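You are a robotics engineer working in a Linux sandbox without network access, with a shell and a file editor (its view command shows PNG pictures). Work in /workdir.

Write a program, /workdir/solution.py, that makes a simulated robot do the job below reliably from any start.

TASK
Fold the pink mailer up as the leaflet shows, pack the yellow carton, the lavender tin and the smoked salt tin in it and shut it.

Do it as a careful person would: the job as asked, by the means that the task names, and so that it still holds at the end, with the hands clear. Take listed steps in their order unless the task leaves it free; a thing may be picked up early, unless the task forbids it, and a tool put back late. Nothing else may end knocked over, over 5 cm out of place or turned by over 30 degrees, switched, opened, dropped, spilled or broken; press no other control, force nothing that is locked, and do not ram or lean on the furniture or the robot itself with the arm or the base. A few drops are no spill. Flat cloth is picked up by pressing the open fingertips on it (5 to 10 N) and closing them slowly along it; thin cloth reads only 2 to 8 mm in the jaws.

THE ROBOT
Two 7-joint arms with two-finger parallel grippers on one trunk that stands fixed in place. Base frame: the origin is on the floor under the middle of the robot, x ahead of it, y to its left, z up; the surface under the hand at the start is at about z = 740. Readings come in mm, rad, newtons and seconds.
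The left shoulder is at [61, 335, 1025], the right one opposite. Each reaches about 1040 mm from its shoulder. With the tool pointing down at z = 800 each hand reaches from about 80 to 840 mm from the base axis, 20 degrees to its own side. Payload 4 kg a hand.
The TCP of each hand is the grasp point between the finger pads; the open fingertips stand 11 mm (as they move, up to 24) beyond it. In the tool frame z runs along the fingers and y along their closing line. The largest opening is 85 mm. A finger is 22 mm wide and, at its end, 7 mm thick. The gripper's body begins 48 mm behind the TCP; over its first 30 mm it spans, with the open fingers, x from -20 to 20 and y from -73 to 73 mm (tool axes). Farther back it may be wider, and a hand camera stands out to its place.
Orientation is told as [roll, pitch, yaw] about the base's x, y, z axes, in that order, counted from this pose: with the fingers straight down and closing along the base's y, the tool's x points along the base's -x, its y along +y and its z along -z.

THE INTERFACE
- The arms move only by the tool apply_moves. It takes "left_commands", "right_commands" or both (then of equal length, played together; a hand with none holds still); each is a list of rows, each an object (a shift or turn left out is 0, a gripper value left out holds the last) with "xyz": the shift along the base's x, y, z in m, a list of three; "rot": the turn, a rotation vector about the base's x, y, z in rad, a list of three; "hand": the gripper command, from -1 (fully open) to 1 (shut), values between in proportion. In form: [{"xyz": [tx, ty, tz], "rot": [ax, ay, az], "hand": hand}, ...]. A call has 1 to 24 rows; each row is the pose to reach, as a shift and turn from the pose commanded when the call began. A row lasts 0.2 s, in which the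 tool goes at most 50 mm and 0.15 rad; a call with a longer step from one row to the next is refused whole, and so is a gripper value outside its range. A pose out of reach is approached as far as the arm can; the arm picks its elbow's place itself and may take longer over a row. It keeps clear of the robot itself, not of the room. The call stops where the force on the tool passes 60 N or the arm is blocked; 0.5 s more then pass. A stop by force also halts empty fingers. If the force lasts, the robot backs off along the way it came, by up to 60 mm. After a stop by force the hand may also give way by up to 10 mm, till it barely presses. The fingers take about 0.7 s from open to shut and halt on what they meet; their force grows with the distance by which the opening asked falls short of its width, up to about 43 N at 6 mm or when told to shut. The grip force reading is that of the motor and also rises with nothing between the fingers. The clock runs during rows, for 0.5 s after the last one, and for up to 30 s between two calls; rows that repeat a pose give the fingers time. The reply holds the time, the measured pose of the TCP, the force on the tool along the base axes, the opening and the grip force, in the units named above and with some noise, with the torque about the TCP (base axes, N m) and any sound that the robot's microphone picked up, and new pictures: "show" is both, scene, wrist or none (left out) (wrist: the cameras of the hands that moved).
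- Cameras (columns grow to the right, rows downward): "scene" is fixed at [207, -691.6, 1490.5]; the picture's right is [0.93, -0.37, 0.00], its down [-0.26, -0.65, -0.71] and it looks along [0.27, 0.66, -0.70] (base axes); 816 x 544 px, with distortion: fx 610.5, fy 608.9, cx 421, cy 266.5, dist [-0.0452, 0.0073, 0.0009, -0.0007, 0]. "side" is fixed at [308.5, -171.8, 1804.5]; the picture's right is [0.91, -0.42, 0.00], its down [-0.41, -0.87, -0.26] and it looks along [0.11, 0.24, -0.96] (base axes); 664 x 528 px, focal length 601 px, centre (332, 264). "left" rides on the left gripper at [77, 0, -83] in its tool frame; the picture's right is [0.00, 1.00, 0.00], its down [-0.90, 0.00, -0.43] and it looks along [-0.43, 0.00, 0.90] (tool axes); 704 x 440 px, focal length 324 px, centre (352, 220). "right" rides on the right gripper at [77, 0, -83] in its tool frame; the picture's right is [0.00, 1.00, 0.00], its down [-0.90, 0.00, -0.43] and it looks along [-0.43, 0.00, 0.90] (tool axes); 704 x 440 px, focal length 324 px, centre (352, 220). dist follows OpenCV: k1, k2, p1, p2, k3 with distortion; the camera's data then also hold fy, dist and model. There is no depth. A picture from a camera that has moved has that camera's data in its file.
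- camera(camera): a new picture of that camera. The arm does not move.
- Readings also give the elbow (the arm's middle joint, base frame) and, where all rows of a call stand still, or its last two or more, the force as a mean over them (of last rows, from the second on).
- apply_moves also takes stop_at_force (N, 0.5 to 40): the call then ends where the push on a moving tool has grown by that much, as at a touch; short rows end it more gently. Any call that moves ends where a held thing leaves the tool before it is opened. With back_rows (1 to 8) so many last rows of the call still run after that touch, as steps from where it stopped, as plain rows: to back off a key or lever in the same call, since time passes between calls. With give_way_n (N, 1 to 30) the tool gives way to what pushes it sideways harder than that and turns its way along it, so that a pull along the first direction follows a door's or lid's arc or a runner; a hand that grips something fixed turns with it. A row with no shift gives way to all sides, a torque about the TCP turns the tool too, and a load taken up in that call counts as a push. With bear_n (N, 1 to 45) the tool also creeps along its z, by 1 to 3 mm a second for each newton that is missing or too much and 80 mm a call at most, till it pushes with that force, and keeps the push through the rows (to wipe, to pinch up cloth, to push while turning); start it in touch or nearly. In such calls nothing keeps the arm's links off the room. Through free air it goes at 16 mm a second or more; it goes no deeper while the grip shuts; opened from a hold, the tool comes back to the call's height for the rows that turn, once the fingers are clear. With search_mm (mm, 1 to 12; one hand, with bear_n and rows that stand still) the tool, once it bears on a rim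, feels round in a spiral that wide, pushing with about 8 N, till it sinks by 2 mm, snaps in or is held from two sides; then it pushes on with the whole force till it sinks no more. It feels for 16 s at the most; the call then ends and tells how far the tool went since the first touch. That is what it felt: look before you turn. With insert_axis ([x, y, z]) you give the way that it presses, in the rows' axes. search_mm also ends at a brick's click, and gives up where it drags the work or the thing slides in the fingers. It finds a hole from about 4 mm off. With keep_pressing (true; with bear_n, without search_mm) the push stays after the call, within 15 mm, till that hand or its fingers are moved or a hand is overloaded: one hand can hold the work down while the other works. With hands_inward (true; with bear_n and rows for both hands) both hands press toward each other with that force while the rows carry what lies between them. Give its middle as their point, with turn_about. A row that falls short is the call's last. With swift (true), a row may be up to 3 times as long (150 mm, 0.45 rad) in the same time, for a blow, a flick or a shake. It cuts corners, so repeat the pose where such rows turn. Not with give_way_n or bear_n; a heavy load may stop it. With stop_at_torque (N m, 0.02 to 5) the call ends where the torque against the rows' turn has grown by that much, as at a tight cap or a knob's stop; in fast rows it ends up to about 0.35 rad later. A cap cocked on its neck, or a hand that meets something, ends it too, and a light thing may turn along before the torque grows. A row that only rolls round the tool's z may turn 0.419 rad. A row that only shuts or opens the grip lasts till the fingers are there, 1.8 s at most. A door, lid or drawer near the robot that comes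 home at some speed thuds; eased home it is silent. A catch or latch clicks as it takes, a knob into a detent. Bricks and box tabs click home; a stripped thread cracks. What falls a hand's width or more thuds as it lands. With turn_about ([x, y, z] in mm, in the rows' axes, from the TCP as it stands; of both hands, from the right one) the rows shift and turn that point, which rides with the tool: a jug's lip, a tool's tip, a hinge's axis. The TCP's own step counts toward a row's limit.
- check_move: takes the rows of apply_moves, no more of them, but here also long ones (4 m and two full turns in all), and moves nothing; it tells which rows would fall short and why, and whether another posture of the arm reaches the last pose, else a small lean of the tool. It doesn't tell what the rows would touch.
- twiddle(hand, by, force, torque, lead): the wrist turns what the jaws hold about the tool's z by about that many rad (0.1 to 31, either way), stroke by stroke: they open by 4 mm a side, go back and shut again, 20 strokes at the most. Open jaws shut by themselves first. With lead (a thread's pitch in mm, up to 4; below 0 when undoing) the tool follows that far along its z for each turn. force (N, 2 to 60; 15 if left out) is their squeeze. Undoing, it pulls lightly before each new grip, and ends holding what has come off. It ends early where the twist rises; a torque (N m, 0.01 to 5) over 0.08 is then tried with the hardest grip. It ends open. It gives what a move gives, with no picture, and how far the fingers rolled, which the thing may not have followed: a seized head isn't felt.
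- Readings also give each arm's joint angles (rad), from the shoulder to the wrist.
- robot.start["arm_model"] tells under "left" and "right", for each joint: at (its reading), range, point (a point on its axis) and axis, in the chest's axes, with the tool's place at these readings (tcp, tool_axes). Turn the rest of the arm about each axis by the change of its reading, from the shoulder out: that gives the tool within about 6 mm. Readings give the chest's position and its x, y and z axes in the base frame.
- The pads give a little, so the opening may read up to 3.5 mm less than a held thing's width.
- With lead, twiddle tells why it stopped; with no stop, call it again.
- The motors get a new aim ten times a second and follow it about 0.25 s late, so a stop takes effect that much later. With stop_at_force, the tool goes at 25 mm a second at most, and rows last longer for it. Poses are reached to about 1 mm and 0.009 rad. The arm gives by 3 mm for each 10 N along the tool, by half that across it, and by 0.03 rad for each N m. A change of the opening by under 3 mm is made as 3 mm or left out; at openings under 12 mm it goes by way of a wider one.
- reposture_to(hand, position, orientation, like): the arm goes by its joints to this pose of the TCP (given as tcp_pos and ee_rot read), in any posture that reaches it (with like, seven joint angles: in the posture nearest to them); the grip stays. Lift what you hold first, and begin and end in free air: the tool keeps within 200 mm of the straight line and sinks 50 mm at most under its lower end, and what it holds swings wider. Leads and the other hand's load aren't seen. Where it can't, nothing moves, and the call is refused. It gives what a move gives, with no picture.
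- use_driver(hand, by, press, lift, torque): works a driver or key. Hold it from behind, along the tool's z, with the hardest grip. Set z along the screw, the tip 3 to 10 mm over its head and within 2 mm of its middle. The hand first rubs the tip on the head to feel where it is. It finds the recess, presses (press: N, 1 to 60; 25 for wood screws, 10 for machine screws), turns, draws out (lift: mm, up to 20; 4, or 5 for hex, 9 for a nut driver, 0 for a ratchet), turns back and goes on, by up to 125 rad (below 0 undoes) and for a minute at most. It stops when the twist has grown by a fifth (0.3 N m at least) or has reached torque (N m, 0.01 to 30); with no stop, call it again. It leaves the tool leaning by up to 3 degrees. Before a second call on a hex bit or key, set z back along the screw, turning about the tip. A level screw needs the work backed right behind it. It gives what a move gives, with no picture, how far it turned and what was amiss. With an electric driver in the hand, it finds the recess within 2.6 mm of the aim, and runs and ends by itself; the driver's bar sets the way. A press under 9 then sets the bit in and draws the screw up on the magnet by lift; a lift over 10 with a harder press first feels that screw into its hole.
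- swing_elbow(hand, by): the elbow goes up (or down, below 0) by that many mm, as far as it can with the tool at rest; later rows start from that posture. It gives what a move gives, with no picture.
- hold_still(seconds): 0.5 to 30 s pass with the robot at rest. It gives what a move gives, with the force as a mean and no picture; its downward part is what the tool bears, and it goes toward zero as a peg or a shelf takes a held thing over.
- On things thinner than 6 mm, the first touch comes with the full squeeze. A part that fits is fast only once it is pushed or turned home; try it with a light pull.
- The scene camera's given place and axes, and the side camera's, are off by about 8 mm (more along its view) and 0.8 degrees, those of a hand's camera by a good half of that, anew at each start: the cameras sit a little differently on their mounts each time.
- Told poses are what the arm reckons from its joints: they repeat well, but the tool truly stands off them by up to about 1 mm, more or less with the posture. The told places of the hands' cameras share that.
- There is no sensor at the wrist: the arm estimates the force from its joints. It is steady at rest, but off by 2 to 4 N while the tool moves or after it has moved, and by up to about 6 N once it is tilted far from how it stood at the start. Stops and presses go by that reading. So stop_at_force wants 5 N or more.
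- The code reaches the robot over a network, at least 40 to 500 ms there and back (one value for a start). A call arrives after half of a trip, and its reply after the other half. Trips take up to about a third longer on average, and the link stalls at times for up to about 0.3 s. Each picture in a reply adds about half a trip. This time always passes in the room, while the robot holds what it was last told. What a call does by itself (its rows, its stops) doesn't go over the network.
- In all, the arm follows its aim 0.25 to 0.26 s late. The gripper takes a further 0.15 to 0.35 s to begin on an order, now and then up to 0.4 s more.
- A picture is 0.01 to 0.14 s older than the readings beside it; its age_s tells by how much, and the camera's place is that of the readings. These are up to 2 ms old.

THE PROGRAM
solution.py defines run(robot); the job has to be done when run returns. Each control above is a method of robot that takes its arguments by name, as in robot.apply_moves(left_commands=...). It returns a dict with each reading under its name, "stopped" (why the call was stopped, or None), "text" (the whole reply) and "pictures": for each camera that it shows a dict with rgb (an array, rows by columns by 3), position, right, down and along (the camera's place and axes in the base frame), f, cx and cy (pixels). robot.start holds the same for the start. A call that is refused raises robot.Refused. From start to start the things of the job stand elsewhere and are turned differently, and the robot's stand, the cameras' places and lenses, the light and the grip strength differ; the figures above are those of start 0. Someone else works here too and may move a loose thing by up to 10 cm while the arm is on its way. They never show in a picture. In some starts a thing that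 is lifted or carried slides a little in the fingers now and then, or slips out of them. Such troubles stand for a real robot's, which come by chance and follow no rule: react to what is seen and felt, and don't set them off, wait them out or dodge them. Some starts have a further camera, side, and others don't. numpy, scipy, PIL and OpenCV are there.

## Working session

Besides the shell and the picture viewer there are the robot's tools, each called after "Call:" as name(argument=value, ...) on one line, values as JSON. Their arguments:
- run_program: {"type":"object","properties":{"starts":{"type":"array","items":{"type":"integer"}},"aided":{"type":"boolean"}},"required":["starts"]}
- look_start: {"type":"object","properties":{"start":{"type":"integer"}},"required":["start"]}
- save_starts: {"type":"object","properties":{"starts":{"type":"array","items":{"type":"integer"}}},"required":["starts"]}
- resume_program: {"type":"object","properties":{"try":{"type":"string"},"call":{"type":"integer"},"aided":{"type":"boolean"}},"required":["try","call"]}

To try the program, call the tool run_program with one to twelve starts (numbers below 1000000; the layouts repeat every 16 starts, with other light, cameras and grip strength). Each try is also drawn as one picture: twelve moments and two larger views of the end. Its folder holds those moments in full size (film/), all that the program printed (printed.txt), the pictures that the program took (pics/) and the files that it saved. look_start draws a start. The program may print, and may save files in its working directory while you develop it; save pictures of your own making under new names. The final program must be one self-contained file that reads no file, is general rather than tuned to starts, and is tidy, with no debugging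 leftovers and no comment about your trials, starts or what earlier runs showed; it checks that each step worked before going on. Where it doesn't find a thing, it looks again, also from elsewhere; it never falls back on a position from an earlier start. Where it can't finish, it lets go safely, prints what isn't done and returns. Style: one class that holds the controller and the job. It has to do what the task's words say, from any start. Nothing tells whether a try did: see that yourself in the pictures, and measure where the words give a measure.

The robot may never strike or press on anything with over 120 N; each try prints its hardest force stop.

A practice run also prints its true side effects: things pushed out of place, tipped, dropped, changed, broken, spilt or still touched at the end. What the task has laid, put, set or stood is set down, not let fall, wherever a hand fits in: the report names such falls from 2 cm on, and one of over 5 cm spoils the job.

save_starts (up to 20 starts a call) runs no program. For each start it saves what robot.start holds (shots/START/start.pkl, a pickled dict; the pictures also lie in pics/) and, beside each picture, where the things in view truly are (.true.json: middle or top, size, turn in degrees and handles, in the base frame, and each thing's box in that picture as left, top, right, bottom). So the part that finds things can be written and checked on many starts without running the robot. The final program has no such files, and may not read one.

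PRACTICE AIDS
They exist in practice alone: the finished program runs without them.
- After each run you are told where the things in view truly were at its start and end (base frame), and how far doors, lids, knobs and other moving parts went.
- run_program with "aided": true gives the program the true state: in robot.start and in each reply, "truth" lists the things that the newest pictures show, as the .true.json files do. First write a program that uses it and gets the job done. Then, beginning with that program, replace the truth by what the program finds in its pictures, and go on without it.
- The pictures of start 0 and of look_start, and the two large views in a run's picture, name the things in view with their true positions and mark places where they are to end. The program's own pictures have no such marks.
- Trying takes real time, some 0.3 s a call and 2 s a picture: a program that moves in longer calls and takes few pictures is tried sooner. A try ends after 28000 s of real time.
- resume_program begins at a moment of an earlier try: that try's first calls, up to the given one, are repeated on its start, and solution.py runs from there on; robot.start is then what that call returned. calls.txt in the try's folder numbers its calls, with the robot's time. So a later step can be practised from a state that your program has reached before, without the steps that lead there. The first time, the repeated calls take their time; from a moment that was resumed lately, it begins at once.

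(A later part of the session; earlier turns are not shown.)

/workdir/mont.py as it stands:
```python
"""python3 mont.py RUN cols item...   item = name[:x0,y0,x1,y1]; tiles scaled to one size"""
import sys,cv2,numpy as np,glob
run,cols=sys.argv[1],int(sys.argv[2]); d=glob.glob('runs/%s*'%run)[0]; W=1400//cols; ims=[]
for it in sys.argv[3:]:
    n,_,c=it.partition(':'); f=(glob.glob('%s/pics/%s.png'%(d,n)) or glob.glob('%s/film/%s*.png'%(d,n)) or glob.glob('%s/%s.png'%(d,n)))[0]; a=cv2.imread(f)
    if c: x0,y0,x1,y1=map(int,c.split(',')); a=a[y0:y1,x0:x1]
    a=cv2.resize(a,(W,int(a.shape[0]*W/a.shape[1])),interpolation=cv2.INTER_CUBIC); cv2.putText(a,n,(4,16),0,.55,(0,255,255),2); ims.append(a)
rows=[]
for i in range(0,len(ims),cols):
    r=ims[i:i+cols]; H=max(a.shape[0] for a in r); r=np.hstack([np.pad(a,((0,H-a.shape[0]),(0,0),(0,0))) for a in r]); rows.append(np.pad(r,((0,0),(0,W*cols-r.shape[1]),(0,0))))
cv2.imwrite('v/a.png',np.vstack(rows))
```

```bash
cd /workdir && sed -n 1080,1390p solution.py
```

```text
        if holder in self.locked:
            self.grip_side(holder)
        else:
            self.pinch_front(holder)
            self.slide_to(self.work_place(75, 150, 268), (holder, lambda: self.pinch(holder)),
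                          **{hand: lambda: self.lookout(hand)})
        self.confirm(hand)
        for _ in range(3):
            if self.model[names[0]] > 25:
                break
            self.lift_flap(hand, *((89.5, 7) if holder in self.locked else (213, 8)))
            self.loose |= set(names)
            self.confirm(hand, {names[0]: (0, 63)})
        else:
            raise RuntimeError('the %s flap does not come up' % hand)
        self.roll_flap(hand)
        self.model.update(dict.fromkeys(names, 54.0))
        self.lock_side(hand)
        if self.clicks:
            self.locked.add(hand)
            self.model.update(dict.fromkeys(names + [hand + ' front ear', hand + ' back ear'], 90.0))
        if holder not in self.locked:
            return self.free_front(holder, 90.0)
        if hand in self.locked:
            self.slide_to(self.work_place(75, 150, 150), (holder, lambda: self.side_grip(holder, 0, 26)),
                          **{hand: lambda: self.lookout(hand)})
        self.free_side(holder)


    # ---------------------------------------------------------------- packing

    def grasp_axes(self, name):
        """Tool axes for an item: upright across the carton's ends, or leaning so that a tin can go in by the lid."""
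        place = self.items[name]
        if 'carton' in name:
            too_far = self.stretch('right', self.in_base((*place[:2], 110), TOOL_DOWN)) - 715
            return lean(SHOULDER['right'][:2] - place[:2], np.clip(too_far / 5.4, 0, 9),
                        polar(wrap(place[2] - 15, 180) + 105))

        def cost(heading):
            axes = lean(polar(heading), 21, polar(heading))
            reach = self.stretch('right', self.in_base((*place[:2], 16), axes, 62))
            fingers = place[:2] + np.outer((-38, 38), axes[:2, 1])
            room = min(np.linalg.norm(fingers - self.items[other][:2], axis=1).min()
                       for other in ITEMS if other != name)
            return abs(heading - 180) / 10 + max(280 - reach, reach - 705, 0) + 3 * max(42 - room, 0)

        heading = min(range(20, 211, 10), key=cost)
        return lean(polar(heading), 21, polar(heading))

    def spot_item(self, name, hand='right'):
        """Measures an item in a new picture of a hand's camera; False if it doesn't show clearly."""
        view = self.picture(hand)
        rough = self.rough_place([view], name, self.items[name])
        if rough is None:
            return False
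        guesses = [guess for guess in (rough, self.items[name]) if np.linalg.norm(guess[:2] - rough[:2]) < 40]
        place, clear = max((self.trace_top(view, name, guess) for guess in guesses), key=lambda trace: trace[1])
        self.items[name] = place if clear > 0.7 else rough
        return clear > 0.7

    def search_item(self, name):
        """Looks for an item from higher up, round its last place and the tray, and with the room's cameras."""
        for x, y in (self.items[name][:2], self.tray[:2], (450, 100), (450, -300)):
            self.go(right=self.in_base((np.clip(x, 350, 600), y - 100, 250), lean((0, -1), 25, (0, 1)), 62), hold=1)
            views = [self.picture(hand) for hand in SIDES]
            for looks in (views, views[1:], self.room_pictures()):
                place = self.rough_place(looks, name, np.array([x, y]))
                if place is not None:
                    self.items[name] = place
                    return
        raise RuntimeError('the %s was not found' % name)

    def pick(self, name):
        """Comes down on an item, measuring it again at each height, and grips it.  Gives the height of the
        fingertips over the item's bottom."""
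        wide, narrow, held, height = (85, 72, 76, 9) if 'carton' in name else (62, 40, 43, 12)
        z, low, axes = 110, 42, self.grasp_axes(name)
        for _ in range(10):
            aimed = self.items[name]
            if self.in_mailer(aimed):
                raise RuntimeError('the %s already lies in the mailer' % name)
            self.go(right=self.round_lid(self.in_base((*aimed[:2], z), axes, wide)), hold=1)
            seen = self.spot_item(name)
            moved = np.linalg.norm(self.items[name][:2] - aimed[:2])
            if seen and z <= low and moved < 6 and (self.grasp_axes(name)[:, 1] @ axes[:, 1]) ** 2 > 0.97:
                break
            if not seen and moved < 6:
                self.search_item(name)
            if not seen and z == low:
                low += 17
            z, axes = low if seen and moved < 30 else 110, self.grasp_axes(name)
        else:
            raise RuntimeError('the %s cannot be made out' % name)
        axes = self.grasp_axes(name) if 'carton' in name else axes
        (x, y, _), z = self.items[name], max(self.ground(self.items[name]) - TABLE + height, 13)
        self.go(right=self.in_base((x, y, 38), axes, wide))
        self.go(right=self.in_base((x, y, z), axes, wide), step=10, feel=12)
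        self.go(right=self.in_base((x, y, z), axes, narrow), hold=3)
        if self.gap('right') < held:
            raise RuntimeError('the %s is not in the fingers' % name)
        self.load = name, self.aim['right']
        height = z - (self.ground(self.items[name]) - TABLE)
        self.go(right=self.in_base((x, y, height + 38), axes, narrow), step=15)
        return height

    def pack(self, name):
        """Sets the carton down along the front wall, or a tin in the free room behind it."""
        height = self.pick(name)
        carton = 'carton' in name
        second = name == ITEMS[2] and self.to_mailer(self.items[ITEMS[1]])[0] < 0
        x, y, lane, free = (0, -24, -24, 85) if carton else (19 if second else -19, 23, 19, 52)
        axes, grip, gap = lean((0, -1), 0 if carton else 21, (0, -1)), self.aim['right'][2], self.gap('right')

        def spot(x, y, z, opening=grip):
            return self.at((x, y, height + z), axes, opening)

        self.go(right=self.round_lid(spot(185, -24, 38)), step=35)
        self.confirm('left')
        self.go(right=[spot(135, lane, 75), spot(x, lane, 75)], step=35)
        if self.gap('right') < gap - 3:
            raise RuntimeError('the %s slipped out of the fingers' % name)
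        self.go(right=[spot(x, y - 2 + 4 * carton, 38), spot(x, y, 14)], step=20)
        self.go(right=spot(x, y, 2.5), step=6, hold=1)
        self.load, self.items[name] = None, np.array([*spot(x, y, 0)[0][:2], self.model['yaw']])
        self.go(right=[spot(x, y, 2.5, free)] * 3 + [spot(x, y, 26, free)], step=25)
        self.go(right=[spot(x, min(y, 0), 80, free), self.at((130, -40, 135), axes, 30)])

    def packed(self, name):
        """Whether an item is seen to lie in the mailer."""
        if not self.spot_item(name, 'left' if self.to_mailer(self.items[name])[0] < -10 else 'right'):
            self.search_item(name)
        return self.in_mailer(self.items[name])

    def tin_is_aside(self):
        return self.packed(ITEMS[1]) and abs(self.to_mailer(self.items[ITEMS[1]])[0]) > 40

    def push_tin_aside(self):
        """Pushes the first tin toward the nearer side wall, to make room for the second."""
        x, y = self.to_mailer(self.items[ITEMS[1]])
        if abs(x) > 40:
            return
        s, y, axes = np.sign(x), np.clip(y, 0, 25), lean((0, -1), 21, (0, -1))
        start, end = x - 42 * s, 11 * s
        self.go(right=[self.at(p, axes) for p in ((130, -40, 135), (start, 0, 92), (start, y, 38))])
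        self.go(right=self.at((start, y, 13), axes), step=10, feel=12)
        self.go(right=self.at((end, y, 13), axes), step=12, hold=1)
        self.go(right=[self.at(p, axes) for p in ((0, y, 38), (10, 0, 92), (130, -40, 135))])

    # ---------------------------------------------------------------- wings, tuck flap and lid

    def by_lid(self, hand, x, before, along, opening):
        """The waypoint, from the side, with the front fingertip this far before the standing lid and along it."""
        s, tilt = SIDES[hand], turn(EX, self.lid_angle())
        return self.at((0, 54, 62.5) + tilt @ (s * x, opening / 2 - before, along),
                       tilt @ lean((s, 0), 70, (-s, 0)), opening)

    def lid_angle(self):
        """How far the lid leans forward from upright."""
        return self.model['back'] - 90 + self.model['lid']

    def fold_wing(self, hand):
        """Swings a wing round with one open finger and pinches it flat on the lid, so that it springs back
        to square.  The other hand holds its own side wall."""
        def swing(angle):
            x, before = 36 * polar(angle)
            return self.by_lid(hand, 77.5 + x, before, 52, 54)

        s, name = SIDES[hand], hand + ' wing'
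        if hand == 'left':
            self.grip_side('right', -25)
        else:
            self.hold_rim()
        self.confirm(hand)
        shutting = [self.by_lid(hand, x, before, 52, opening) for x, before, opening in ((50, 24, 44), (43, 12, 22))]
        self.go(**{hand: [self.by_lid(hand, 175, -27, 85, 54), self.by_lid(hand, 105, -27, 52, 54)]})
        pinched = self.by_lid(hand, 42, 8, 52, 13)
        self.go(hold=2, **{hand: [swing(a) for a in range(-30, 121, 15)] + shutting + [pinched]})
        if self.model[name] > 60:
            self.wait(3)
        self.go(step=25, **{hand: shutting[::-1] + [swing(a) for a in (120, 105, 90, 75)] + [
            self.by_lid(hand, 130, 25, 65, 54), self.by_lid(hand, 175, 25, 90, 54)]})
        self.model[name] = 89.0
        if hand == 'left':
            self.free_side('right', -25)
        else:
            self.free_rim()

    def fold_tuck(self):
        """The right hand holds the lid by its flat wing; a left finger bends the tuck flap well past square."""
        axes = lean((-1, 0), 10, (-1, 0))

        def finger(angle, radius=36.0):
            z, y = radius * polar(angle)
            return self.at((0, 54 - y, 166.5 + z), axes)

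        self.go(right=[self.by_lid('right', 165, 18, 85, 36), self.by_lid('right', 64, 18, 58, 36)],
                left=[self.at((-190, 60, 240), lean((-1, 0), 20, (0.3, 1))), self.at((-150, 85, 250), axes),
                      self.at((-40, 85, 250), axes)])
        self.model['lid'] -= self.lid_angle()
        self.go(right=self.by_lid('right', 64, 0, 58, 0), hold=3)
        if not 1 < self.gap('right') < 9:
            raise RuntimeError('the lid is not in the fingers')
        way = [self.at((0, 85, 240), axes), finger(-45, 44)] + [finger(a) for a in range(-22, 119, 20)]
        self.go(left=way, step=25, hold=2)
        way = [finger(a) for a in (100, 80, 60, 40)] + [self.at((-20, 20, 225), axes), self.at((-170, 0, 225), axes)]
        self.go(left=way, step=35)
        self.model['tuck'] = 64.0
        self.go(right=[self.by_lid('right', 64, 18, 58, 36)] * 3 + [self.by_lid('right', 175, 18, 85, 54)])

    def shut_lid(self):
        """One finger leads the lid down while the other bends the tuck flap in behind the front wall."""
        def jaws(back, front):
            y, z = front - back
            fingers = unit((0, -z, y))
            return self.at((35, *(back + front) / 2), np.column_stack([-EX, np.cross(fingers, -EX), fingers]),
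                           min(np.hypot(y, z), 85))

        def behind(point, opening=85.0):
            return jaws(point, point - (opening, 0))

        self.hold_rim()
        self.confirm('right')
        rest = lid_point(self.lid_angle(), 88) + (12, 0)
        self.go(right=[self.at((150, 20, 225), lean((1, 0), 25, (-1, 0)), 85), behind(np.array([rest[0], 225]))])
        if self.lid_angle() < 66:
            # The lid goes down till the front finger can pass over the end of the tuck flap, onto its face.
            lowest = np.clip(125 - self.model['tuck'], 58, 70)
            way = [lid_point(a, 88) for a in np.linspace(self.lid_angle(), lowest, 6)]
            self.go(right=[behind(point) for point in [rest] + way], step=25, hold=1)
            self.go(right=behind(way[-1], 37), step=4, hold=2)
            way = [jaws(lid_point(a, 68), lid_point(a, 104, 114, 24)) for a in (52, 58, 64, 70, 76)]
            self.go(right=way[0], step=6, hold=1)
            if self.gap('right') > 46:
                raise RuntimeError('the tuck flap has caught on a finger')
            self.go(right=way[1:], hold=1)
        self.go(right=behind(lid_point(80, 68), 58), hold=2)
        self.go(right=[behind(lid_point(a, 68), 58) for a in (85, 90, 94, 98)], hold=2)
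        self.go(right=[behind(lid_point(90, 68) + (0, z), 58) for z in (5, 25, 90)])
        self.model.update(lid=90.0, tuck=90.0)
        self.free_rim()

    # ---------------------------------------------------------------- the job

    def attempt(self, what, action, done, folds=None):
        """Does a step and looks at the result, till done() holds; folds gives the ranges that it may change."""
        for _ in range(4):
            try:
                self.slide_back()
                action()
            except RuntimeError as error:
                print('%s: %s' % (what, error))
                self.withdraw()
            self.inspect(folds)
            if done():
                return
        raise RuntimeError(what + ' did not work')

    def fold(self, what, action, least, **others):
        """Attempts a step till the folds in least stand at these angles or more."""
        self.attempt(what, action, lambda: all(self.model[name] >= angle for name, angle in least.items()),
                     {**{name: (0, angle + 42) for name, angle in least.items()}, **others})

    def fold_box(self):
        self.fold('raising the front wall', self.raise_front, {'front': 55})
        self.fold('raising the back wall', self.raise_back, {'back': 28}, front=(30, 100))
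        for wall, action, least in (('back', self.set_back, 88), ('front', self.set_front, 82)):
            self.fold('setting the %s wall' % wall, action, {wall: least},
                      **{'%s %s ear' % (side, wall): (-63, 0) for side in SIDES})
        for side in ('right', 'left'):
            self.fold('folding the %s ears' % side, lambda: self.fold_ears(side),
                      dict.fromkeys((side + ' front ear', side + ' back ear'), EAR_FOLDED),
                      front=(70, 105), back=(70, 105))
        for side in ('right', 'left'):
            self.clicks = 0
            self.attempt('folding the %s wall' % side, lambda: self.fold_side(side),
                         lambda: side in self.locked and self.model[side + ' outer'] > 80, {side + ' outer': (20, 97)})
            self.loose -= {name for name in FOLDS if name.startswith(side) and 'wing' not in name}
            self.model.update({side + part: 90.0 for part in (' outer', ' top', ' inner')})
        self.loose.clear()
        self.model.update(front=90.0, back=90.0)

    def pack_box(self):
        for name in ITEMS:
            self.attempt('packing the ' + name, lambda: self.pack(name), lambda: self.packed(name))
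            if name == ITEMS[1]:
                self.attempt('making room for the second tin', self.push_tin_aside, self.tin_is_aside)

    def shut_box(self):
        self.fold('folding the left wing', lambda: self.fold_wing('left'), {'left wing': 82}, lid=(-14, 28))
        self.fold('folding the tuck flap', self.fold_tuck, {'tuck': 52}, lid=(-14, 28))
        self.fold('folding the right wing', lambda: self.fold_wing('right'), {'right wing': 82}, lid=(-14, 28))
        self.fold('shutting the lid', self.shut_lid, {'lid': 84}, lid=(0, 91), tuck=(42, 98))

    def run(self):
        steps = [('finding the things', self.survey), ('folding the mailer', self.fold_box),
                 ('packing it', self.pack_box), ('shutting it', self.shut_box)]
        try:
            while steps:
                steps[0][1]()
                steps.pop(0)
            print('The mailer is folded, packed and shut.')
        except (RuntimeError, self.robot.Refused) as error:
            print('Not done: %s (%s).' % (', '.join(name for name, _ in steps), error))
            self.withdraw()


def run(robot):
    MailerJob(robot).run()
```

```bash
cd /workdir && grep -n "left the tool" runs/07[78]*/calls.txt | cut -c1-260; echo; sed -n 1,5p runs/078_start167/calls.txt | cut -c1-300; grep -l "left the tool" runs/*/printed.txt | wc -l; grep -H "left the tool" runs/*/printed.txt | grep -i "pack" | cut -c1-200
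```

```text
1 2.3 s reposture_to
2 5.4 s reposture_to
3 6.9 s apply_moves
4 7.1 s camera
5 7.3 s camera
19
runs/045_start15/printed.txt:packing the lavender tin: stopped in row 10 (right hand): the held thing left the tool; the commanded pose is now the measured one
runs/052_start54/printed.txt:packing the smoked salt tin: stopped in row 5 (right hand): the held thing left the tool; the commanded pose is now the measured one
runs/077_start152/printed.txt:packing the smoked salt tin: stopped in row 9 (right hand): the held thing left the tool; the commanded pose is now the measured one
runs/078_start167/printed.txt:packing the lavender tin: stopped in row 4 (right hand): the held thing left the tool; the commanded pose is now the measured one
```

```bash
cd /workdir && python3 mont.py 078_start167 4 210_right 211_right 213_right 215_right 222_left 228_left 229_right 230_right 233_right 235_right 250_right 277_left
```

```text
(no output)
```

View /workdir/v/a.png

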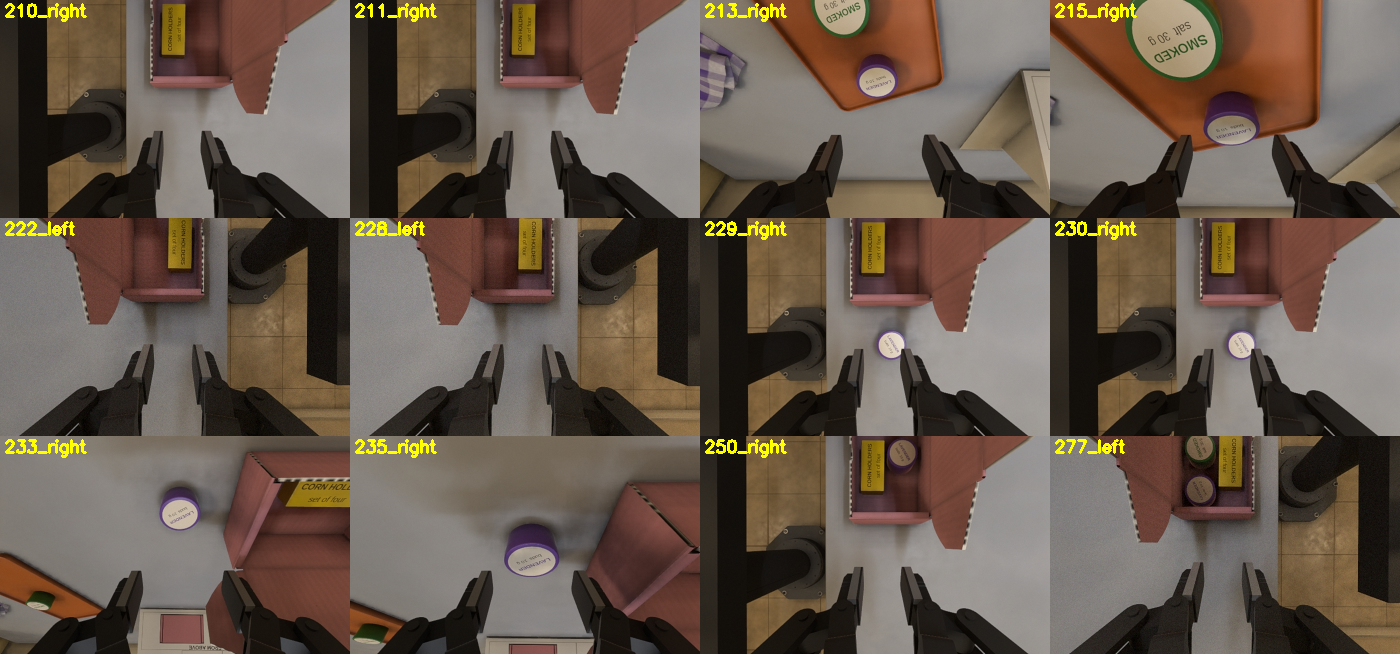

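```bash
cd /workdir && cat mk.sh; for f in p0 p1 p2 p3 p4; do echo "-- $f"; head -c 120 $f.py | cat -A | head -4; tail -n 3 $f.py | cat -A | cut -c1-80; done; python -m pyflakes solution.py 2>&1 | head; python -m pycodestyle --max-line-length=120 solution.py 2>&1 | head
```

```text
#!/bin/bash
# mk.sh        -> job.py and solution.py (final form)
# mk.sh dev [STOP_AFTER] -> solution.py with logging, state saving and resume
cd /workdir
( cat p0.py; echo; cat p1.py; echo; cat p2.py; echo; cat p3.py p4.py ) > job.py
if [ "$1" = dev ]; then ( cat job.py; echo "STOP_AFTER = '$2'"; cat dev.py ) > solution.py; else cp job.py solution.py; fi
python3 -c "import ast;ast.parse(open('solution.py').read())"
-- p0
"""Fold the pink mailer, pack the yellow carton and the two tins in it and shut it.$
$
Lengths are in mm, angles in degree    'smoked salt tin': ([CIRCLE * 23.5], 25, 1, (-2.0, -0.09), (-1.0, 0.1))}$
$
$
-- p1
class MailerJob:$
    """Arm control, vision and the steps of the job."""$
$
    def __init__(self, robot):$
            _, shape, place, clear = max(trials, key=lambda t: t[0])$
        return np.array([*place, shape]), clear$
$
-- p2
    def ground(self, place):$
        """Height of what an item stands on at this place: the mailer's floor, the tray or         with suppress(RuntimeError):$
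            self.go(**{hand: self.lookout(hand, 250) for hand in SIDES})$
$
-- p3
    # ---------------------------------------------------------------- finding the things and room to work$
$
    def find                          **{hand: lambda: self.lookout(hand)})$
        self.free_side(holder)$
$
-- p4
$
    # ---------------------------------------------------------------- packing$
$
    def grasp_axes(self, name):$
$
def run(robot):$
    MailerJob(robot).run()$
python3.13: No module named pyflakes
python3.13: No module named pycodestyle
```

```bash
cd /workdir && sed -i 's/( cat p0.py; echo; cat p1.py; echo; cat p2.py; echo; cat p3.py p4.py ) > job.py/cat p0.py p1.py p2.py p3.py p4.py > job.py/' mk.sh && sed -i '1{/^$/d}' p4.py && sed -i 's/except (RuntimeError, self.robot.Refused) as error:/except (RuntimeError, ValueError, self.robot.Refused) as error:/' p4.py && ./mk.sh && diff old/final_v5.py solution.py; awk 'length>120' solution.py; cp solution.py old/final_v6.py
python - <<'E'
import ast,re
src=open('/workdir/solution.py').read()
tree=ast.parse(src)
names=[n.name for n in ast.walk(tree) if isinstance(n,ast.FunctionDef)]
print([n for n in names if len(re.findall(r'\b'+n+r'\b',src))<2])
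consts=[t.id for n in tree.body if isinstance(n,ast.Assign) for t in n.targets if isinstance(t,ast.Name)]
print([c for c in consts if len(re.findall(r'\b'+c+r'\b',src))<2])
print([l for l in src.splitlines() if '#' in l and '-----' not in l])
E
```

```text
198d197
< 
472d470
< 
691d688
< 
1108d1104
< 
1382c1378
<         except (RuntimeError, self.robot.Refused) as error:
---
>         except (RuntimeError, ValueError, self.robot.Refused) as error:
['__init__']
[]
['# How far a hand camera may sit off its mount (shift, turn) and the hand off its told place (shift).', '# Per thing: outlines from above, height, period of its yaw, ranges of log(red / green) and log(blue / green).', '        self.loose = set()      # folds that are free to spring, and so are measured at each look', '        self.locked = set()     # side walls that have clicked home', '        self.load = None        # the item in the right hand, with the waypoint at which it was gripped', '        self.tray = None        # place and yaw', '        self.items = {}         # name -> last known place and yaw', '        self.span = None        # x range of the table that the flat blank has shown to be free', '        self.clicks = 0         # heard since the work on the present side wall began', '        self.aim = {}           # hand -> commanded TCP, tool axes and opening', '            # The edge of the green tin against the orange tray blurs into yellow.', "                # Such a stop also comes when fingers leave the card they press on; it takes both hands' push.", '        # The edge is pushed hard enough to rise by friction; the holder pulls against that, or the blank would slide.', '        # The fingertip rides on the edge all the way over; the holder eases off as the wall comes up.', '            #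 The lid goes down till the front finger can pass over the end of the tuck flap, onto its face.']
```

Call:
run_program(starts=[168,169,170,171,172,173,174,175,176,177,178,179])

```text
start 168: the program ran to its end; ended at 515 s after 266 calls; force stops 0; side effects: none; picture: runs/079_start168/film.png
truly, at the start (base frame, mm): pink mailer middle [339.0, 149.0, 741.0], turned -75.0 degrees; yellow carton middle [306.0, -183.0, 755.0], turned -163.0 degrees; pink mailer inside top [343.0, 150.0, 743.0], turned -75.0 degrees; lavender tin middle [354.0, -336.0, 756.0], turned -163.0 degrees; smoked salt tin middle [330.0, -260.0, 756.0], turned -163.0 degrees; pink mailer back wall middle [421.0, 172.0, 741.0], turned to -0.0 degrees (shut 90.0, open 0.0); pink mailer right back ear middle [448.0, 66.0, 741.0], turned to 0.0 degrees (shut 90.0, open 0.0); pink mailer lid middle [500.0, 193.0, 741.0], turned to -0.0 degrees (shut 90.0, open 0.0); pink mailer right lid wing middle [527.0, 97.0, 741.0], turned to 0.0 degrees (shut 90.0, open 0.0); pink mailer right outer wall middle [370.0, 35.0, 741.0], turned to -0.0 degrees (shut 90.0, open 0.0); orange prep tray middle [330.0, -258.0, 745.0], turned -163.0 degrees; pink mailer left back ear middle [391.0, 276.0, 741.0], turned to 0.0 degrees (shut 90.0, open 0.0); pink mailer right wall top middle [379.0, 2.0, 741.0], turned to 0.0 degrees (shut 90.0, open 0.0); pink mailer left lid wing middle [475.0, 289.0, 741.0], turned to 0.0 degrees (shut 90.0, open 0.0); pink mailer tuck flap middle [577.0, 214.0, 741.0], turned to -0.0 degrees (shut 90.0, open 0.0); pink mailer right inner wall middle [388.0, -30.0, 741.0], turned to 0.0 degrees (shut 90.0, open 0.0)
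truly, at the end (base frame, mm): pink mailer middle [423.0, 229.0, 741.0], turned -90.0 degrees; yellow carton middle [398.0, 228.0, 754.0], turned -90.0 degrees; lavender tin middle [443.0, 273.0, 755.0], turned -81.0 degrees; smoked salt tin middle [443.0, 209.0, 755.0], turned -95.0 degrees; pink mailer right wall top middle [424.0, 144.0, 802.0], turned to 90.7 degrees (shut 90.0, open 0.0); pink mailer left wall top middle [423.0, 314.0, 802.0], turned to 92.8 degrees (shut 90.0, open 0.0); pink mailer right outer wall middle [424.0, 141.0, 772.0], turned to 89.5 degrees (shut 90.0, open 0.0); pink mailer left outer wall middle [423.0, 318.0, 772.0], turned to 89.6 degrees (shut 90.0, open 0.0); pink mailer right lid wing middle [424.0, 152.0, 778.0], turned to 89.0 degrees (shut 90.0, open 0.0); pink mailer left lid wing middle [424.0, 306.0, 778.0], turned to 89.0 degrees (shut 90.0, open 0.0); pink mailer right front ear middle [393.0, 144.0, 771.0], turned to 89.5 degrees (shut 90.0, open 0.0); pink mailer right inner wall middle [424.0, 148.0, 772.0], turned to 88.7 degrees (shut 90.0, open 0.0); pink mailer left front ear middle [392.0, 314.0, 771.0], turned to 89.5 degrees (shut 90.0, open 0.0); pink mailer left inner wall middle [423.0, 310.0, 772.0], turned to 86.5 degrees (shut 90.0, open 0.0); pink mailer right back ear middle [453.0, 144.0, 770.0], turned to 89.5 degrees (shut 90.0, open 0.0); pink mailer left back ear middle [452.0, 314.0, 770.0], turned to 89.5 degrees (shut 90.0, open 0.0)
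truly, parts that move: pink mailer back wall turns from 90 (shut) to 0 (open) degrees: -0 at the start, -0.1 to 163.7 on the way, 91.2 at the end; pink mailer right back ear turns from 90 (shut) to 0 (open) degrees: 0 at the start, -78.8 to 172 on the way, 89.5 at the end; pink mailer lid turns from 90 (shut) to 0 (open) degrees: -0 at the start, -2.5 to 91.3 on the way, 91.3 at the end; pink mailer right lid wing turns from 90 (shut) to 0 (open) degrees: 0 at the start, -0.2 to 162.2 on the way, 89 at the end; pink mailer right outer wall turns from 90 (shut) to 0 (open) degrees: -0 at the start, -0 to 90.5 on the way, 89.5 at the end; pink mailer left back ear turns from 90 (shut) to 0 (open) degrees: 0 at the start, -78.8 to 158.5 on the way, 89.5 at the end; pink mailer right wall top turns from 90 (shut) to 0 (open) degrees: 0 at the start, -0.6 to 98.7 on the way, 90.7 at the end; pink mailer left lid wing turns from 90 (shut) to 0 (open) degrees: 0 at the start, 0 to 163 on the way, 89 at the end
The mailer is folded, packed and shut.

start 169: the program ran to its end; ended at 552 s after 265 calls; force stops 0; side effects: none; picture: runs/079_start169/film.png
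truly, at the start (base frame, mm): pink mailer middle [312.0, 215.0, 741.0], turned -99.0 degrees; yellow carton middle [390.0, -310.0, 755.0], turned 2.0 degrees; pink mailer inside top [316.0, 214.0, 743.0], turned -99.0 degrees; lavender tin middle [384.0, -150.0, 756.0], turned 2.0 degrees; smoked salt tin middle [387.0, -230.0, 756.0], turned 2.0 degrees; orange prep tray middle [387.0, -232.0, 745.0], turned 2.0 degrees; pink mailer tuck flap middle [556.0, 178.0, 741.0], turned to -0.0 degrees (shut 90.0, open 0.0); pink mailer lid middle [477.0, 190.0, 741.0], turned to -0.0 degrees (shut 90.0, open 0.0); pink mailer right lid wing middle [463.0, 91.0, 741.0], turned to 0.0 degrees (shut 90.0, open 0.0); mailer leaflet middle [749.0, 141.0, 873.0], turned -94.0 degrees; pink mailer left lid wing middle [493.0, 288.0, 741.0], turned to 0.0 degrees (shut 90.0, open 0.0); pink mailer back wall middle [396.0, 202.0, 741.0], turned to -0.0 degrees (shut 90.0, open 0.0); pink mailer right back ear middle [377.0, 95.0, 741.0], turned to 0.0 degrees (shut 90.0, open 0.0); napkin middle [576.0, -434.0, 757.0], its own corners [[554.0, -435.0, 740.0], [509.0, -507.0, 741.0], [603.0, -436.0, 741.0], [611.0, -310.0, 743.0]], 23% lying open; pink mailer left back ear middle [410.0, 310.0, 741.0], turned to 0.0 degrees (shut 90.0, open 0.0); pink mailer right outer wall middle [294.0, 97.0, 741.0], turned to -0.0 degrees (shut 90.0, open 0.0)
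truly, at the end (base frame, mm): pink mailer middle [426.0, 230.0, 741.0], turned -90.0 degrees; yellow carton middle [400.0, 229.0, 754.0], turned 90.0 degrees; pink mailer inside top [430.0, 230.0, 743.0], turned -90.0 degrees; lavender tin middle [448.0, 274.0, 755.0], turned 8.0 degrees; smoked salt tin middle [447.0, 209.0, 755.0], turned 42.0 degrees; pink mailer right wall top middle [426.0, 145.0, 802.0], turned to 90.8 degrees (shut 90.0, open 0.0); pink mailer left wall top middle [425.0, 315.0, 802.0], turned to 92.8 degrees (shut 90.0, open 0.0); pink mailer right outer wall middle [426.0, 141.0, 772.0], turned to 89.5 degrees (shut 90.0, open 0.0); pink mailer left outer wall middle [425.0, 318.0, 772.0], turned to 89.6 degrees (shut 90.0, open 0.0); pink mailer right lid wing middle [427.0, 152.0, 778.0], turned to 89.0 degrees (shut 90.0, open 0.0); pink mailer left lid wing middle [426.0, 307.0, 778.0], turned to 89.0 degrees (shut 90.0, open 0.0); pink mailer right front ear middle [396.0, 145.0, 771.0], turned to 89.5 degrees (shut 90.0, open 0.0); pink mailer right inner wall middle [426.0, 148.0, 772.0], turned to 88.5 degrees (shut 90.0, open 0.0); pink mailer left front ear middle [395.0, 315.0, 771.0], turned to 89.5 degrees (shut 90.0, open 0.0); pink mailer left inner wall middle [425.0, 311.0, 772.0], turned to 86.5 degrees (shut 90.0, open 0.0); pink mailer right back ear middle [456.0, 145.0, 770.0], turned to 89.5 degrees (shut 90.0, open 0.0)
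truly, parts that move: pink mailer tuck flap turns from 90 (shut) to 0 (open) degrees: -0 at the start, -0 to 124.2 on the way, 88.3 at the end; pink mailer lid turns from 90 (shut) to 0 (open) degrees: -0 at the start, -2.5 to 91.3 on the way, 91.3 at the end; pink mailer right lid wing turns from 90 (shut) to 0 (open) degrees: 0 at the start, -0.3 to 162.4 on the way, 89 at the end; pink mailer left lid wing turns from 90 (shut) to 0 (open) degrees: 0 at the start, 0 to 164.5 on the way, 89 at the end; pink mailer back wall turns from 90 (shut) to 0 (open) degrees: -0 at the start, -0.1 to 163.9 on the way, 91.2 at the end; pink mailer right back ear turns from 90 (shut) to 0 (open) degrees: 0 at the start, -78.8 to 170.3 on the way, 89.5 at the end; pink mailer left back ear turns from 90 (shut) to 0 (open) degrees: 0 at the start, -78.8 to 157 on the way, 89.5 at the end; pink mailer right outer wall turns from 90 (shut) to 0 (open) degrees: -0 at the start, -0 to 90.5 on the way, 89.5 at the end
The mailer is folded, packed and shut.

start 170: the program ran to its end; ended at 525 s after 267 calls; force stops 0; side effects: none; picture: runs/079_start170/film.png
truly, at the start (base frame, mm): pink mailer middle [455.0, 150.0, 741.0], turned -110.0 degrees; yellow carton middle [416.0, -212.0, 755.0], turned -107.0 degrees; pink mailer inside top [459.0, 149.0, 743.0], turned -110.0 degrees; lavender tin middle [569.0, -259.0, 756.0], turned -107.0 degrees; smoked salt tin middle [493.0, -235.0, 756.0], turned -107.0 degrees; orange prep tray middle [491.0, -235.0, 745.0], turned -107.0 degrees; pink mailer back wall middle [534.0, 121.0, 741.0], turned to -0.0 degrees (shut 90.0, open 0.0); pink mailer left back ear middle [571.0, 223.0, 741.0],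 turned to 0.0 degrees (shut 90.0, open 0.0); pink mailer left outer wall middle [496.0, 262.0, 741.0], turned to -0.0 degrees (shut 90.0, open 0.0); pink mailer left wall top middle [508.0, 293.0, 741.0], turned to 0.0 degrees (shut 90.0, open 0.0); pink mailer lid middle [612.0, 92.0, 741.0], turned to -0.0 degrees (shut 90.0, open 0.0); pink mailer left lid wing middle [647.0, 185.0, 741.0], turned to 0.0 degrees (shut 90.0, open 0.0); pink mailer front wall middle [376.0, 179.0, 741.0], turned to 0.0 degrees (shut 90.0, open 0.0); pink mailer left front ear middle [415.0, 281.0, 741.0], turned to -0.0 degrees (shut 90.0, open 0.0); pink mailer left inner wall middle [520.0, 325.0, 741.0], turned to 0.0 degrees (shut 90.0, open 0.0); pink mailer right back ear middle [495.0, 19.0, 741.0], turned to 0.0 degrees (shut 90.0, open 0.0)
truly, at the end (base frame, mm): pink mailer middle [427.0, 229.0, 741.0], turned -91.0 degrees; yellow carton middle [405.0, 230.0, 754.0], turned -92.0 degrees; pink mailer inside top [431.0, 229.0, 743.0], turned -91.0 degrees; lavender tin middle [451.0, 273.0, 755.0], turned -109.0 degrees; smoked salt tin middle [450.0, 209.0, 755.0], turned -109.0 degrees; pink mailer right wall top middle [426.0, 144.0, 803.0], turned to 90.2 degrees (shut 90.0, open 0.0); pink mailer left wall top middle [429.0, 314.0, 802.0], turned to 92.9 degrees (shut 90.0, open 0.0); pink mailer right outer wall middle [425.0, 141.0, 772.0], turned to 89.5 degrees (shut 90.0, open 0.0); pink mailer right lid wing middle [427.0, 152.0, 778.0], turned to 89.0 degrees (shut 90.0, open 0.0); pink mailer left outer wall middle [429.0, 318.0, 772.0], turned to 89.6 degrees (shut 90.0, open 0.0); pink mailer left lid wing middle [429.0, 307.0, 778.0], turned to 89.0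 degrees (shut 90.0, open 0.0); pink mailer left front ear middle [398.0, 315.0, 771.0], turned to 89.5 degrees (shut 90.0, open 0.0); pink mailer right inner wall middle [426.0, 148.0, 773.0], turned to 89.1 degrees (shut 90.0, open 0.0); pink mailer right front ear middle [395.0, 145.0, 771.0], turned to 89.5 degrees (shut 90.0, open 0.0); pink mailer left inner wall middle [429.0, 311.0, 772.0], turned to 86.4 degrees (shut 90.0, open 0.0); pink mailer right back ear middle [455.0, 144.0, 770.0], turned to 89.5 degrees (shut 90.0, open 0.0)
truly, parts that move: pink mailer back wall turns from 90 (shut) to 0 (open) degrees: -0 at the start, -0.1 to 163.8 on the way, 91.2 at the end; pink mailer left back ear turns from 90 (shut) to 0 (open) degrees: 0 at the start, -78.8 to 157.6 on the way, 89.6 at the end; pink mailer left outer wall turns from 90 (shut) to 0 (open) degrees: -0 at the start, -0.2 to 90.4 on the way, 89.6 at the end; pink mailer left wall top turns from 90 (shut) to 0 (open) degrees: 0 at the start, -0.6 to 98.8 on the way, 92.9 at the end; pink mailer lid turns from 90 (shut) to 0 (open) degrees: -0 at the start, -1.6 to 91.3 on the way, 91.3 at the end; pink mailer left lid wing turns from 90 (shut) to 0 (open) degrees: 0 at the start, 0 to 163.8 on the way, 89 at the end; pink mailer front wall turns from 90 (shut) to 0 (open) degrees: 0 at the start, 0 to 159.7 on the way, 89.2 at the end; pink mailer left front ear turns from 90 (shut) to 0 (open) degrees: -0 at the start, -68.2 to 158.4 on the way, 89.5 at the end
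The mailer is folded, packed and shut.

start 171: the program ran to its end; ended at 591 s after 266 calls; force stops 0; side effects: none; picture: runs/079_start171/film.png
truly, at the start (base frame, mm): pink mailer middle [399.0, 276.0, 741.0], turned -90.0 degrees; yellow carton middle [667.0, -112.0, 755.0], turned 92.0 degrees; pink mailer inside top [403.0, 276.0, 743.0], turned -90.0 degrees; lavender tin middle [507.0, -118.0, 756.0], turned 92.0 degrees; smoked salt tin middle [587.0, -115.0, 756.0], turned 92.0 degrees; pink mailer left back ear middle [481.0, 386.0, 741.0], turned to 0.0 degrees (shut 90.0, open 0.0); pink mailer back wall middle [484.0, 277.0, 741.0], turned to -0.0 degrees (shut 90.0, open 0.0); pink mailer left lid wing middle [566.0, 377.0, 741.0], turned to 0.0 degrees (shut 90.0, open 0.0); pink mailer lid middle [567.0, 278.0, 741.0], turned to -0.0 degrees (shut 90.0, open 0.0); pink mailer left outer wall middle [398.0, 395.0, 741.0], turned to -0.0 degrees (shut 90.0, open 0.0); pink mailer tuck flap middle [646.0, 278.0, 741.0], turned to -0.0 degrees (shut 90.0, open 0.0); pink mailer left wall top middle [398.0, 429.0, 741.0], turned to 0.0 degrees (shut 90.0, open 0.0); pink mailer right lid wing middle [568.0, 178.0, 741.0], turned to 0.0 degrees (shut 90.0, open 0.0); mailer leaflet middle [785.0, 327.0, 873.0], turned -78.0 degrees; pink mailer right back ear middle [483.0, 168.0, 741.0], turned to 0.0 degrees (shut 90.0, open 0.0); pink mailer left inner wall middle [398.0, 463.0, 741.0], turned to 0.0 degrees (shut 90.0, open 0.0)
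truly, at the end (base frame, mm): pink mailer middle [424.0, 232.0, 741.0], turned -90.0 degrees; yellow carton middle [400.0, 232.0, 754.0], turned 90.0 degrees; pink mailer inside top [428.0, 232.0, 743.0], turned -90.0 degrees; lavender tin middle [445.0, 278.0, 755.0], turned 92.0 degrees; smoked salt tin middle [446.0, 213.0, 755.0], turned 92.0 degrees; pink mailer left wall top middle [424.0, 317.0, 802.0], turned to 92.9 degrees (shut 90.0, open 0.0); pink mailer right wall top middle [424.0, 146.0, 803.0], turned to 90.3 degrees (shut 90.0, open 0.0); pink mailer left outer wall middle [424.0, 320.0, 772.0], turned to 89.6 degrees (shut 90.0, open 0.0); pink mailer left lid wing middle [425.0, 309.0, 778.0], turned to 89.0 degrees (shut 90.0, open 0.0); pink mailer right outer wall middle [424.0, 143.0, 772.0], turned to 89.5 degrees (shut 90.0, open 0.0); pink mailer right lid wing middle [425.0, 154.0, 778.0], turned to 89.0 degrees (shut 90.0, open 0.0); pink mailer left front ear middle [393.0, 317.0, 771.0], turned to 89.5 degrees (shut 90.0, open 0.0); pink mailer left inner wall middle [424.0, 313.0, 772.0], turned to 86.4 degrees (shut 90.0, open 0.0); pink mailer right front ear middle [393.0, 147.0, 771.0], turned to 89.5 degrees (shut 90.0, open 0.0); pink mailer right inner wall middle [424.0, 150.0, 772.0], turned to 89.0 degrees (shut 90.0, open 0.0); pink mailer left back ear middle [454.0, 317.0, 770.0], turned to 89.5 degrees (shut 90.0, open 0.0)
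truly, parts that move: pink mailer left back ear turns from 90 (shut) to 0 (open) degrees: 0 at the start, -78.8 to 159.4 on the way, 89.5 at the end; pink mailer back wall turns from 90 (shut) to 0 (open) degrees: -0 at the start, -0.1 to 163.7 on the way, 91.2 at the end; pink mailer left lid wing turns from 90 (shut) to 0 (open) degrees: 0 at the start, 0 to 164.6 on the way, 89 at the end; pink mailer lid turns from 90 (shut) to 0 (open) degrees: -0 at the start, -2.8 to 91.3 on the way, 91.3 at the end; pink mailer left outer wall turns from 90 (shut) to 0 (open) degrees: -0 at the start, -0.1 to 90.4 on the way, 89.6 at the end; pink mailer tuck flap turns from 90 (shut) to 0 (open) degrees: -0 at the start, -0 to 125.3 on the way, 88.3 at the end; pink mailer left wall top turns from 90 (shut) to 0 (open) degrees: 0 at the start, -0.6 to 99.3 on the way, 92.9 at the end; pink mailer right lid wing turns from 90 (shut) to 0 (open) degrees: 0 at the start, -0.1 to 164 on the way, 89 at the end
The mailer is folded, packed and shut.

start 172: the program ran to its end; ended at 540 s after 266 calls; force stops 0; side effects: none; picture: runs/079_start172/film.png
truly, at the start (base frame, mm): pink mailer middle [383.0, 133.0, 741.0], turned -62.0 degrees; yellow carton middle [497.0, -393.0, 755.0], turned 28.0 degrees; pink mailer inside top [386.0, 135.0, 743.0], turned -62.0 degrees; lavender tin middle [421.0, -253.0, 756.0], turned 28.0 degrees; smoked salt tin middle [459.0, -323.0, 756.0], turned 28.0 degrees; pink mailer right back ear middle [508.0, 77.0, 741.0], turned to 0.0 degrees (shut 90.0, open 0.0); pink mailer right outer wall middle [439.0, 28.0, 741.0], turned to -0.0 degrees (shut 90.0, open 0.0); pink mailer back wall middle [457.0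, 173.0, 741.0], turned to -0.0 degrees (shut 90.0, open 0.0); pink mailer right wall top middle [455.0, -2.0, 741.0], turned to 0.0 degrees (shut 90.0, open 0.0); orange prep tray middle [460.0, -325.0, 745.0], turned 28.0 degrees; pink mailer right inner wall middle [471.0, -31.0, 741.0], turned to 0.0 degrees (shut 90.0, open 0.0); pink mailer right front ear middle [361.0, -2.0, 741.0], turned to -0.0 degrees (shut 90.0, open 0.0); pink mailer right lid wing middle [578.0, 125.0, 741.0], turned to 0.0 degrees (shut 90.0, open 0.0); pink mailer front wall middle [309.0, 93.0, 741.0], turned to 0.0 degrees (shut 90.0, open 0.0); pink mailer lid middle [530.0, 212.0, 741.0], turned to -0.0 degrees (shut 90.0, open 0.0); napkin middle [626.0, -534.0, 757.0], its own corners [[604.0, -535.0, 740.0], [559.0, -607.0, 741.0], [653.0, -536.0, 741.0], [661.0, -410.0, 743.0]], 23% lying open
truly, at the end (base frame, mm): pink mailer middle [422.0, 236.0, 741.0], turned -91.0 degrees; yellow carton middle [399.0, 237.0, 754.0], turned 89.0 degrees; pink mailer inside top [426.0, 236.0, 743.0], turned -91.0 degrees; lavender tin middle [447.0, 282.0, 755.0], turned 44.0 degrees; smoked salt tin middle [445.0, 218.0, 755.0], turned 27.0 degrees; pink mailer right wall top middle [421.0, 151.0, 802.0], turned to 90.4 degrees (shut 90.0, open 0.0); pink mailer left wall top middle [423.0, 321.0, 802.0], turned to 92.9 degrees (shut 90.0, open 0.0); pink mailer right outer wall middle [421.0, 147.0, 772.0], turned to 89.5 degrees (shut 90.0, open 0.0); pink mailer right lid wing middle [422.0, 158.0, 778.0], turned to 89.0 degrees (shut 90.0, open 0.0); pink mailer left outer wall middle [423.0, 324.0, 772.0], turned to 89.6 degrees (shut 90.0, open 0.0); pink mailer left lid wing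 middle [424.0, 313.0, 778.0], turned to 89.0 degrees (shut 90.0, open 0.0); pink mailer right front ear middle [391.0, 151.0, 771.0], turned to 89.5 degrees (shut 90.0, open 0.0); pink mailer right inner wall middle [421.0, 154.0, 772.0], turned to 88.9 degrees (shut 90.0, open 0.0); pink mailer left front ear middle [393.0, 321.0, 771.0], turned to 89.5 degrees (shut 90.0, open 0.0); pink mailer left inner wall middle [423.0, 317.0, 772.0], turned to 86.4 degrees (shut 90.0, open 0.0); pink mailer right back ear middle [451.0, 150.0, 770.0], turned to 89.5 degrees (shut 90.0, open 0.0)
truly, parts that move: pink mailer right back ear turns from 90 (shut) to 0 (open) degrees: 0 at the start, -78.8 to 171.8 on the way, 89.5 at the end; pink mailer right outer wall turns from 90 (shut) to 0 (open) degrees: -0 at the start, -0 to 90.5 on the way, 89.5 at the end; pink mailer back wall turns from 90 (shut) to 0 (open) degrees: -0 at the start, -0.1 to 163.6 on the way, 91.2 at the end; pink mailer right wall top turns from 90 (shut) to 0 (open) degrees: 0 at the start, -0.7 to 99 on the way, 90.4 at the end; pink mailer right inner wall turns from 90 (shut) to 0 (open) degrees: 0 at the start, 0 to 109.9 on the way, 88.9 at the end; pink mailer right front ear turns from 90 (shut) to 0 (open) degrees: -0 at the start, -68.4 to 160 on the way, 89.5 at the end; pink mailer right lid wing turns from 90 (shut) to 0 (open) degrees: 0 at the start, -0.3 to 166 on the way, 89 at the end; pink mailer front wall turns from 90 (shut) to 0 (open) degrees: 0 at the start, 0 to 159.7 on the way, 89.2 at the end
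The mailer is folded, packed and shut.

start 173: the program ran to its end; ended at 534 s after 266 calls; force stops 0; side effects: none; picture: runs/079_start173/film.png
truly, at the start (base frame, mm): pink mailer middle [426.0, 306.0, 741.0], turned -57.0 degrees; yellow carton middle [515.0, -32.0, 755.0], turned -97.0 degrees; pink mailer inside top [429.0, 308.0, 743.0], turned -57.0 degrees; lavender tin middle [674.0, -53.0, 756.0], turned -97.0 degrees; smoked salt tin middle [595.0, -42.0, 756.0], turned -97.0 degrees; pink mailer left back ear middle [436.0, 442.0, 741.0], turned to 0.0 degrees (shut 90.0, open 0.0); pink mailer back wall middle [497.0, 352.0, 741.0], turned to -0.0 degrees (shut 90.0, open 0.0); orange prep tray middle [593.0, -42.0, 745.0], turned -97.0 degrees; pink mailer left lid wing middle [513.0, 480.0, 741.0], turned to 0.0 degrees (shut 90.0, open 0.0); pink mailer lid middle [566.0, 397.0, 741.0], turned to -0.0 degrees (shut 90.0, open 0.0); pink mailer left outer wall middle [361.0, 406.0, 741.0], turned to -0.0 degrees (shut 90.0, open 0.0); pink mailer left wall top middle [343.0, 434.0, 741.0], turned to 0.0 degrees (shut 90.0, open 0.0); pink mailer tuck flap middle [633.0, 440.0, 741.0], turned to -0.0 degrees (shut 90.0, open 0.0); pink mailer left inner wall middle [325.0, 462.0, 741.0], turned to 0.0 degrees (shut 90.0, open 0.0); pink mailer right back ear middle [555.0, 260.0, 741.0], turned to 0.0 degrees (shut 90.0, open 0.0); pink mailer right lid wing middle [621.0, 313.0, 741.0], turned to 0.0 degrees (shut 90.0, open 0.0)
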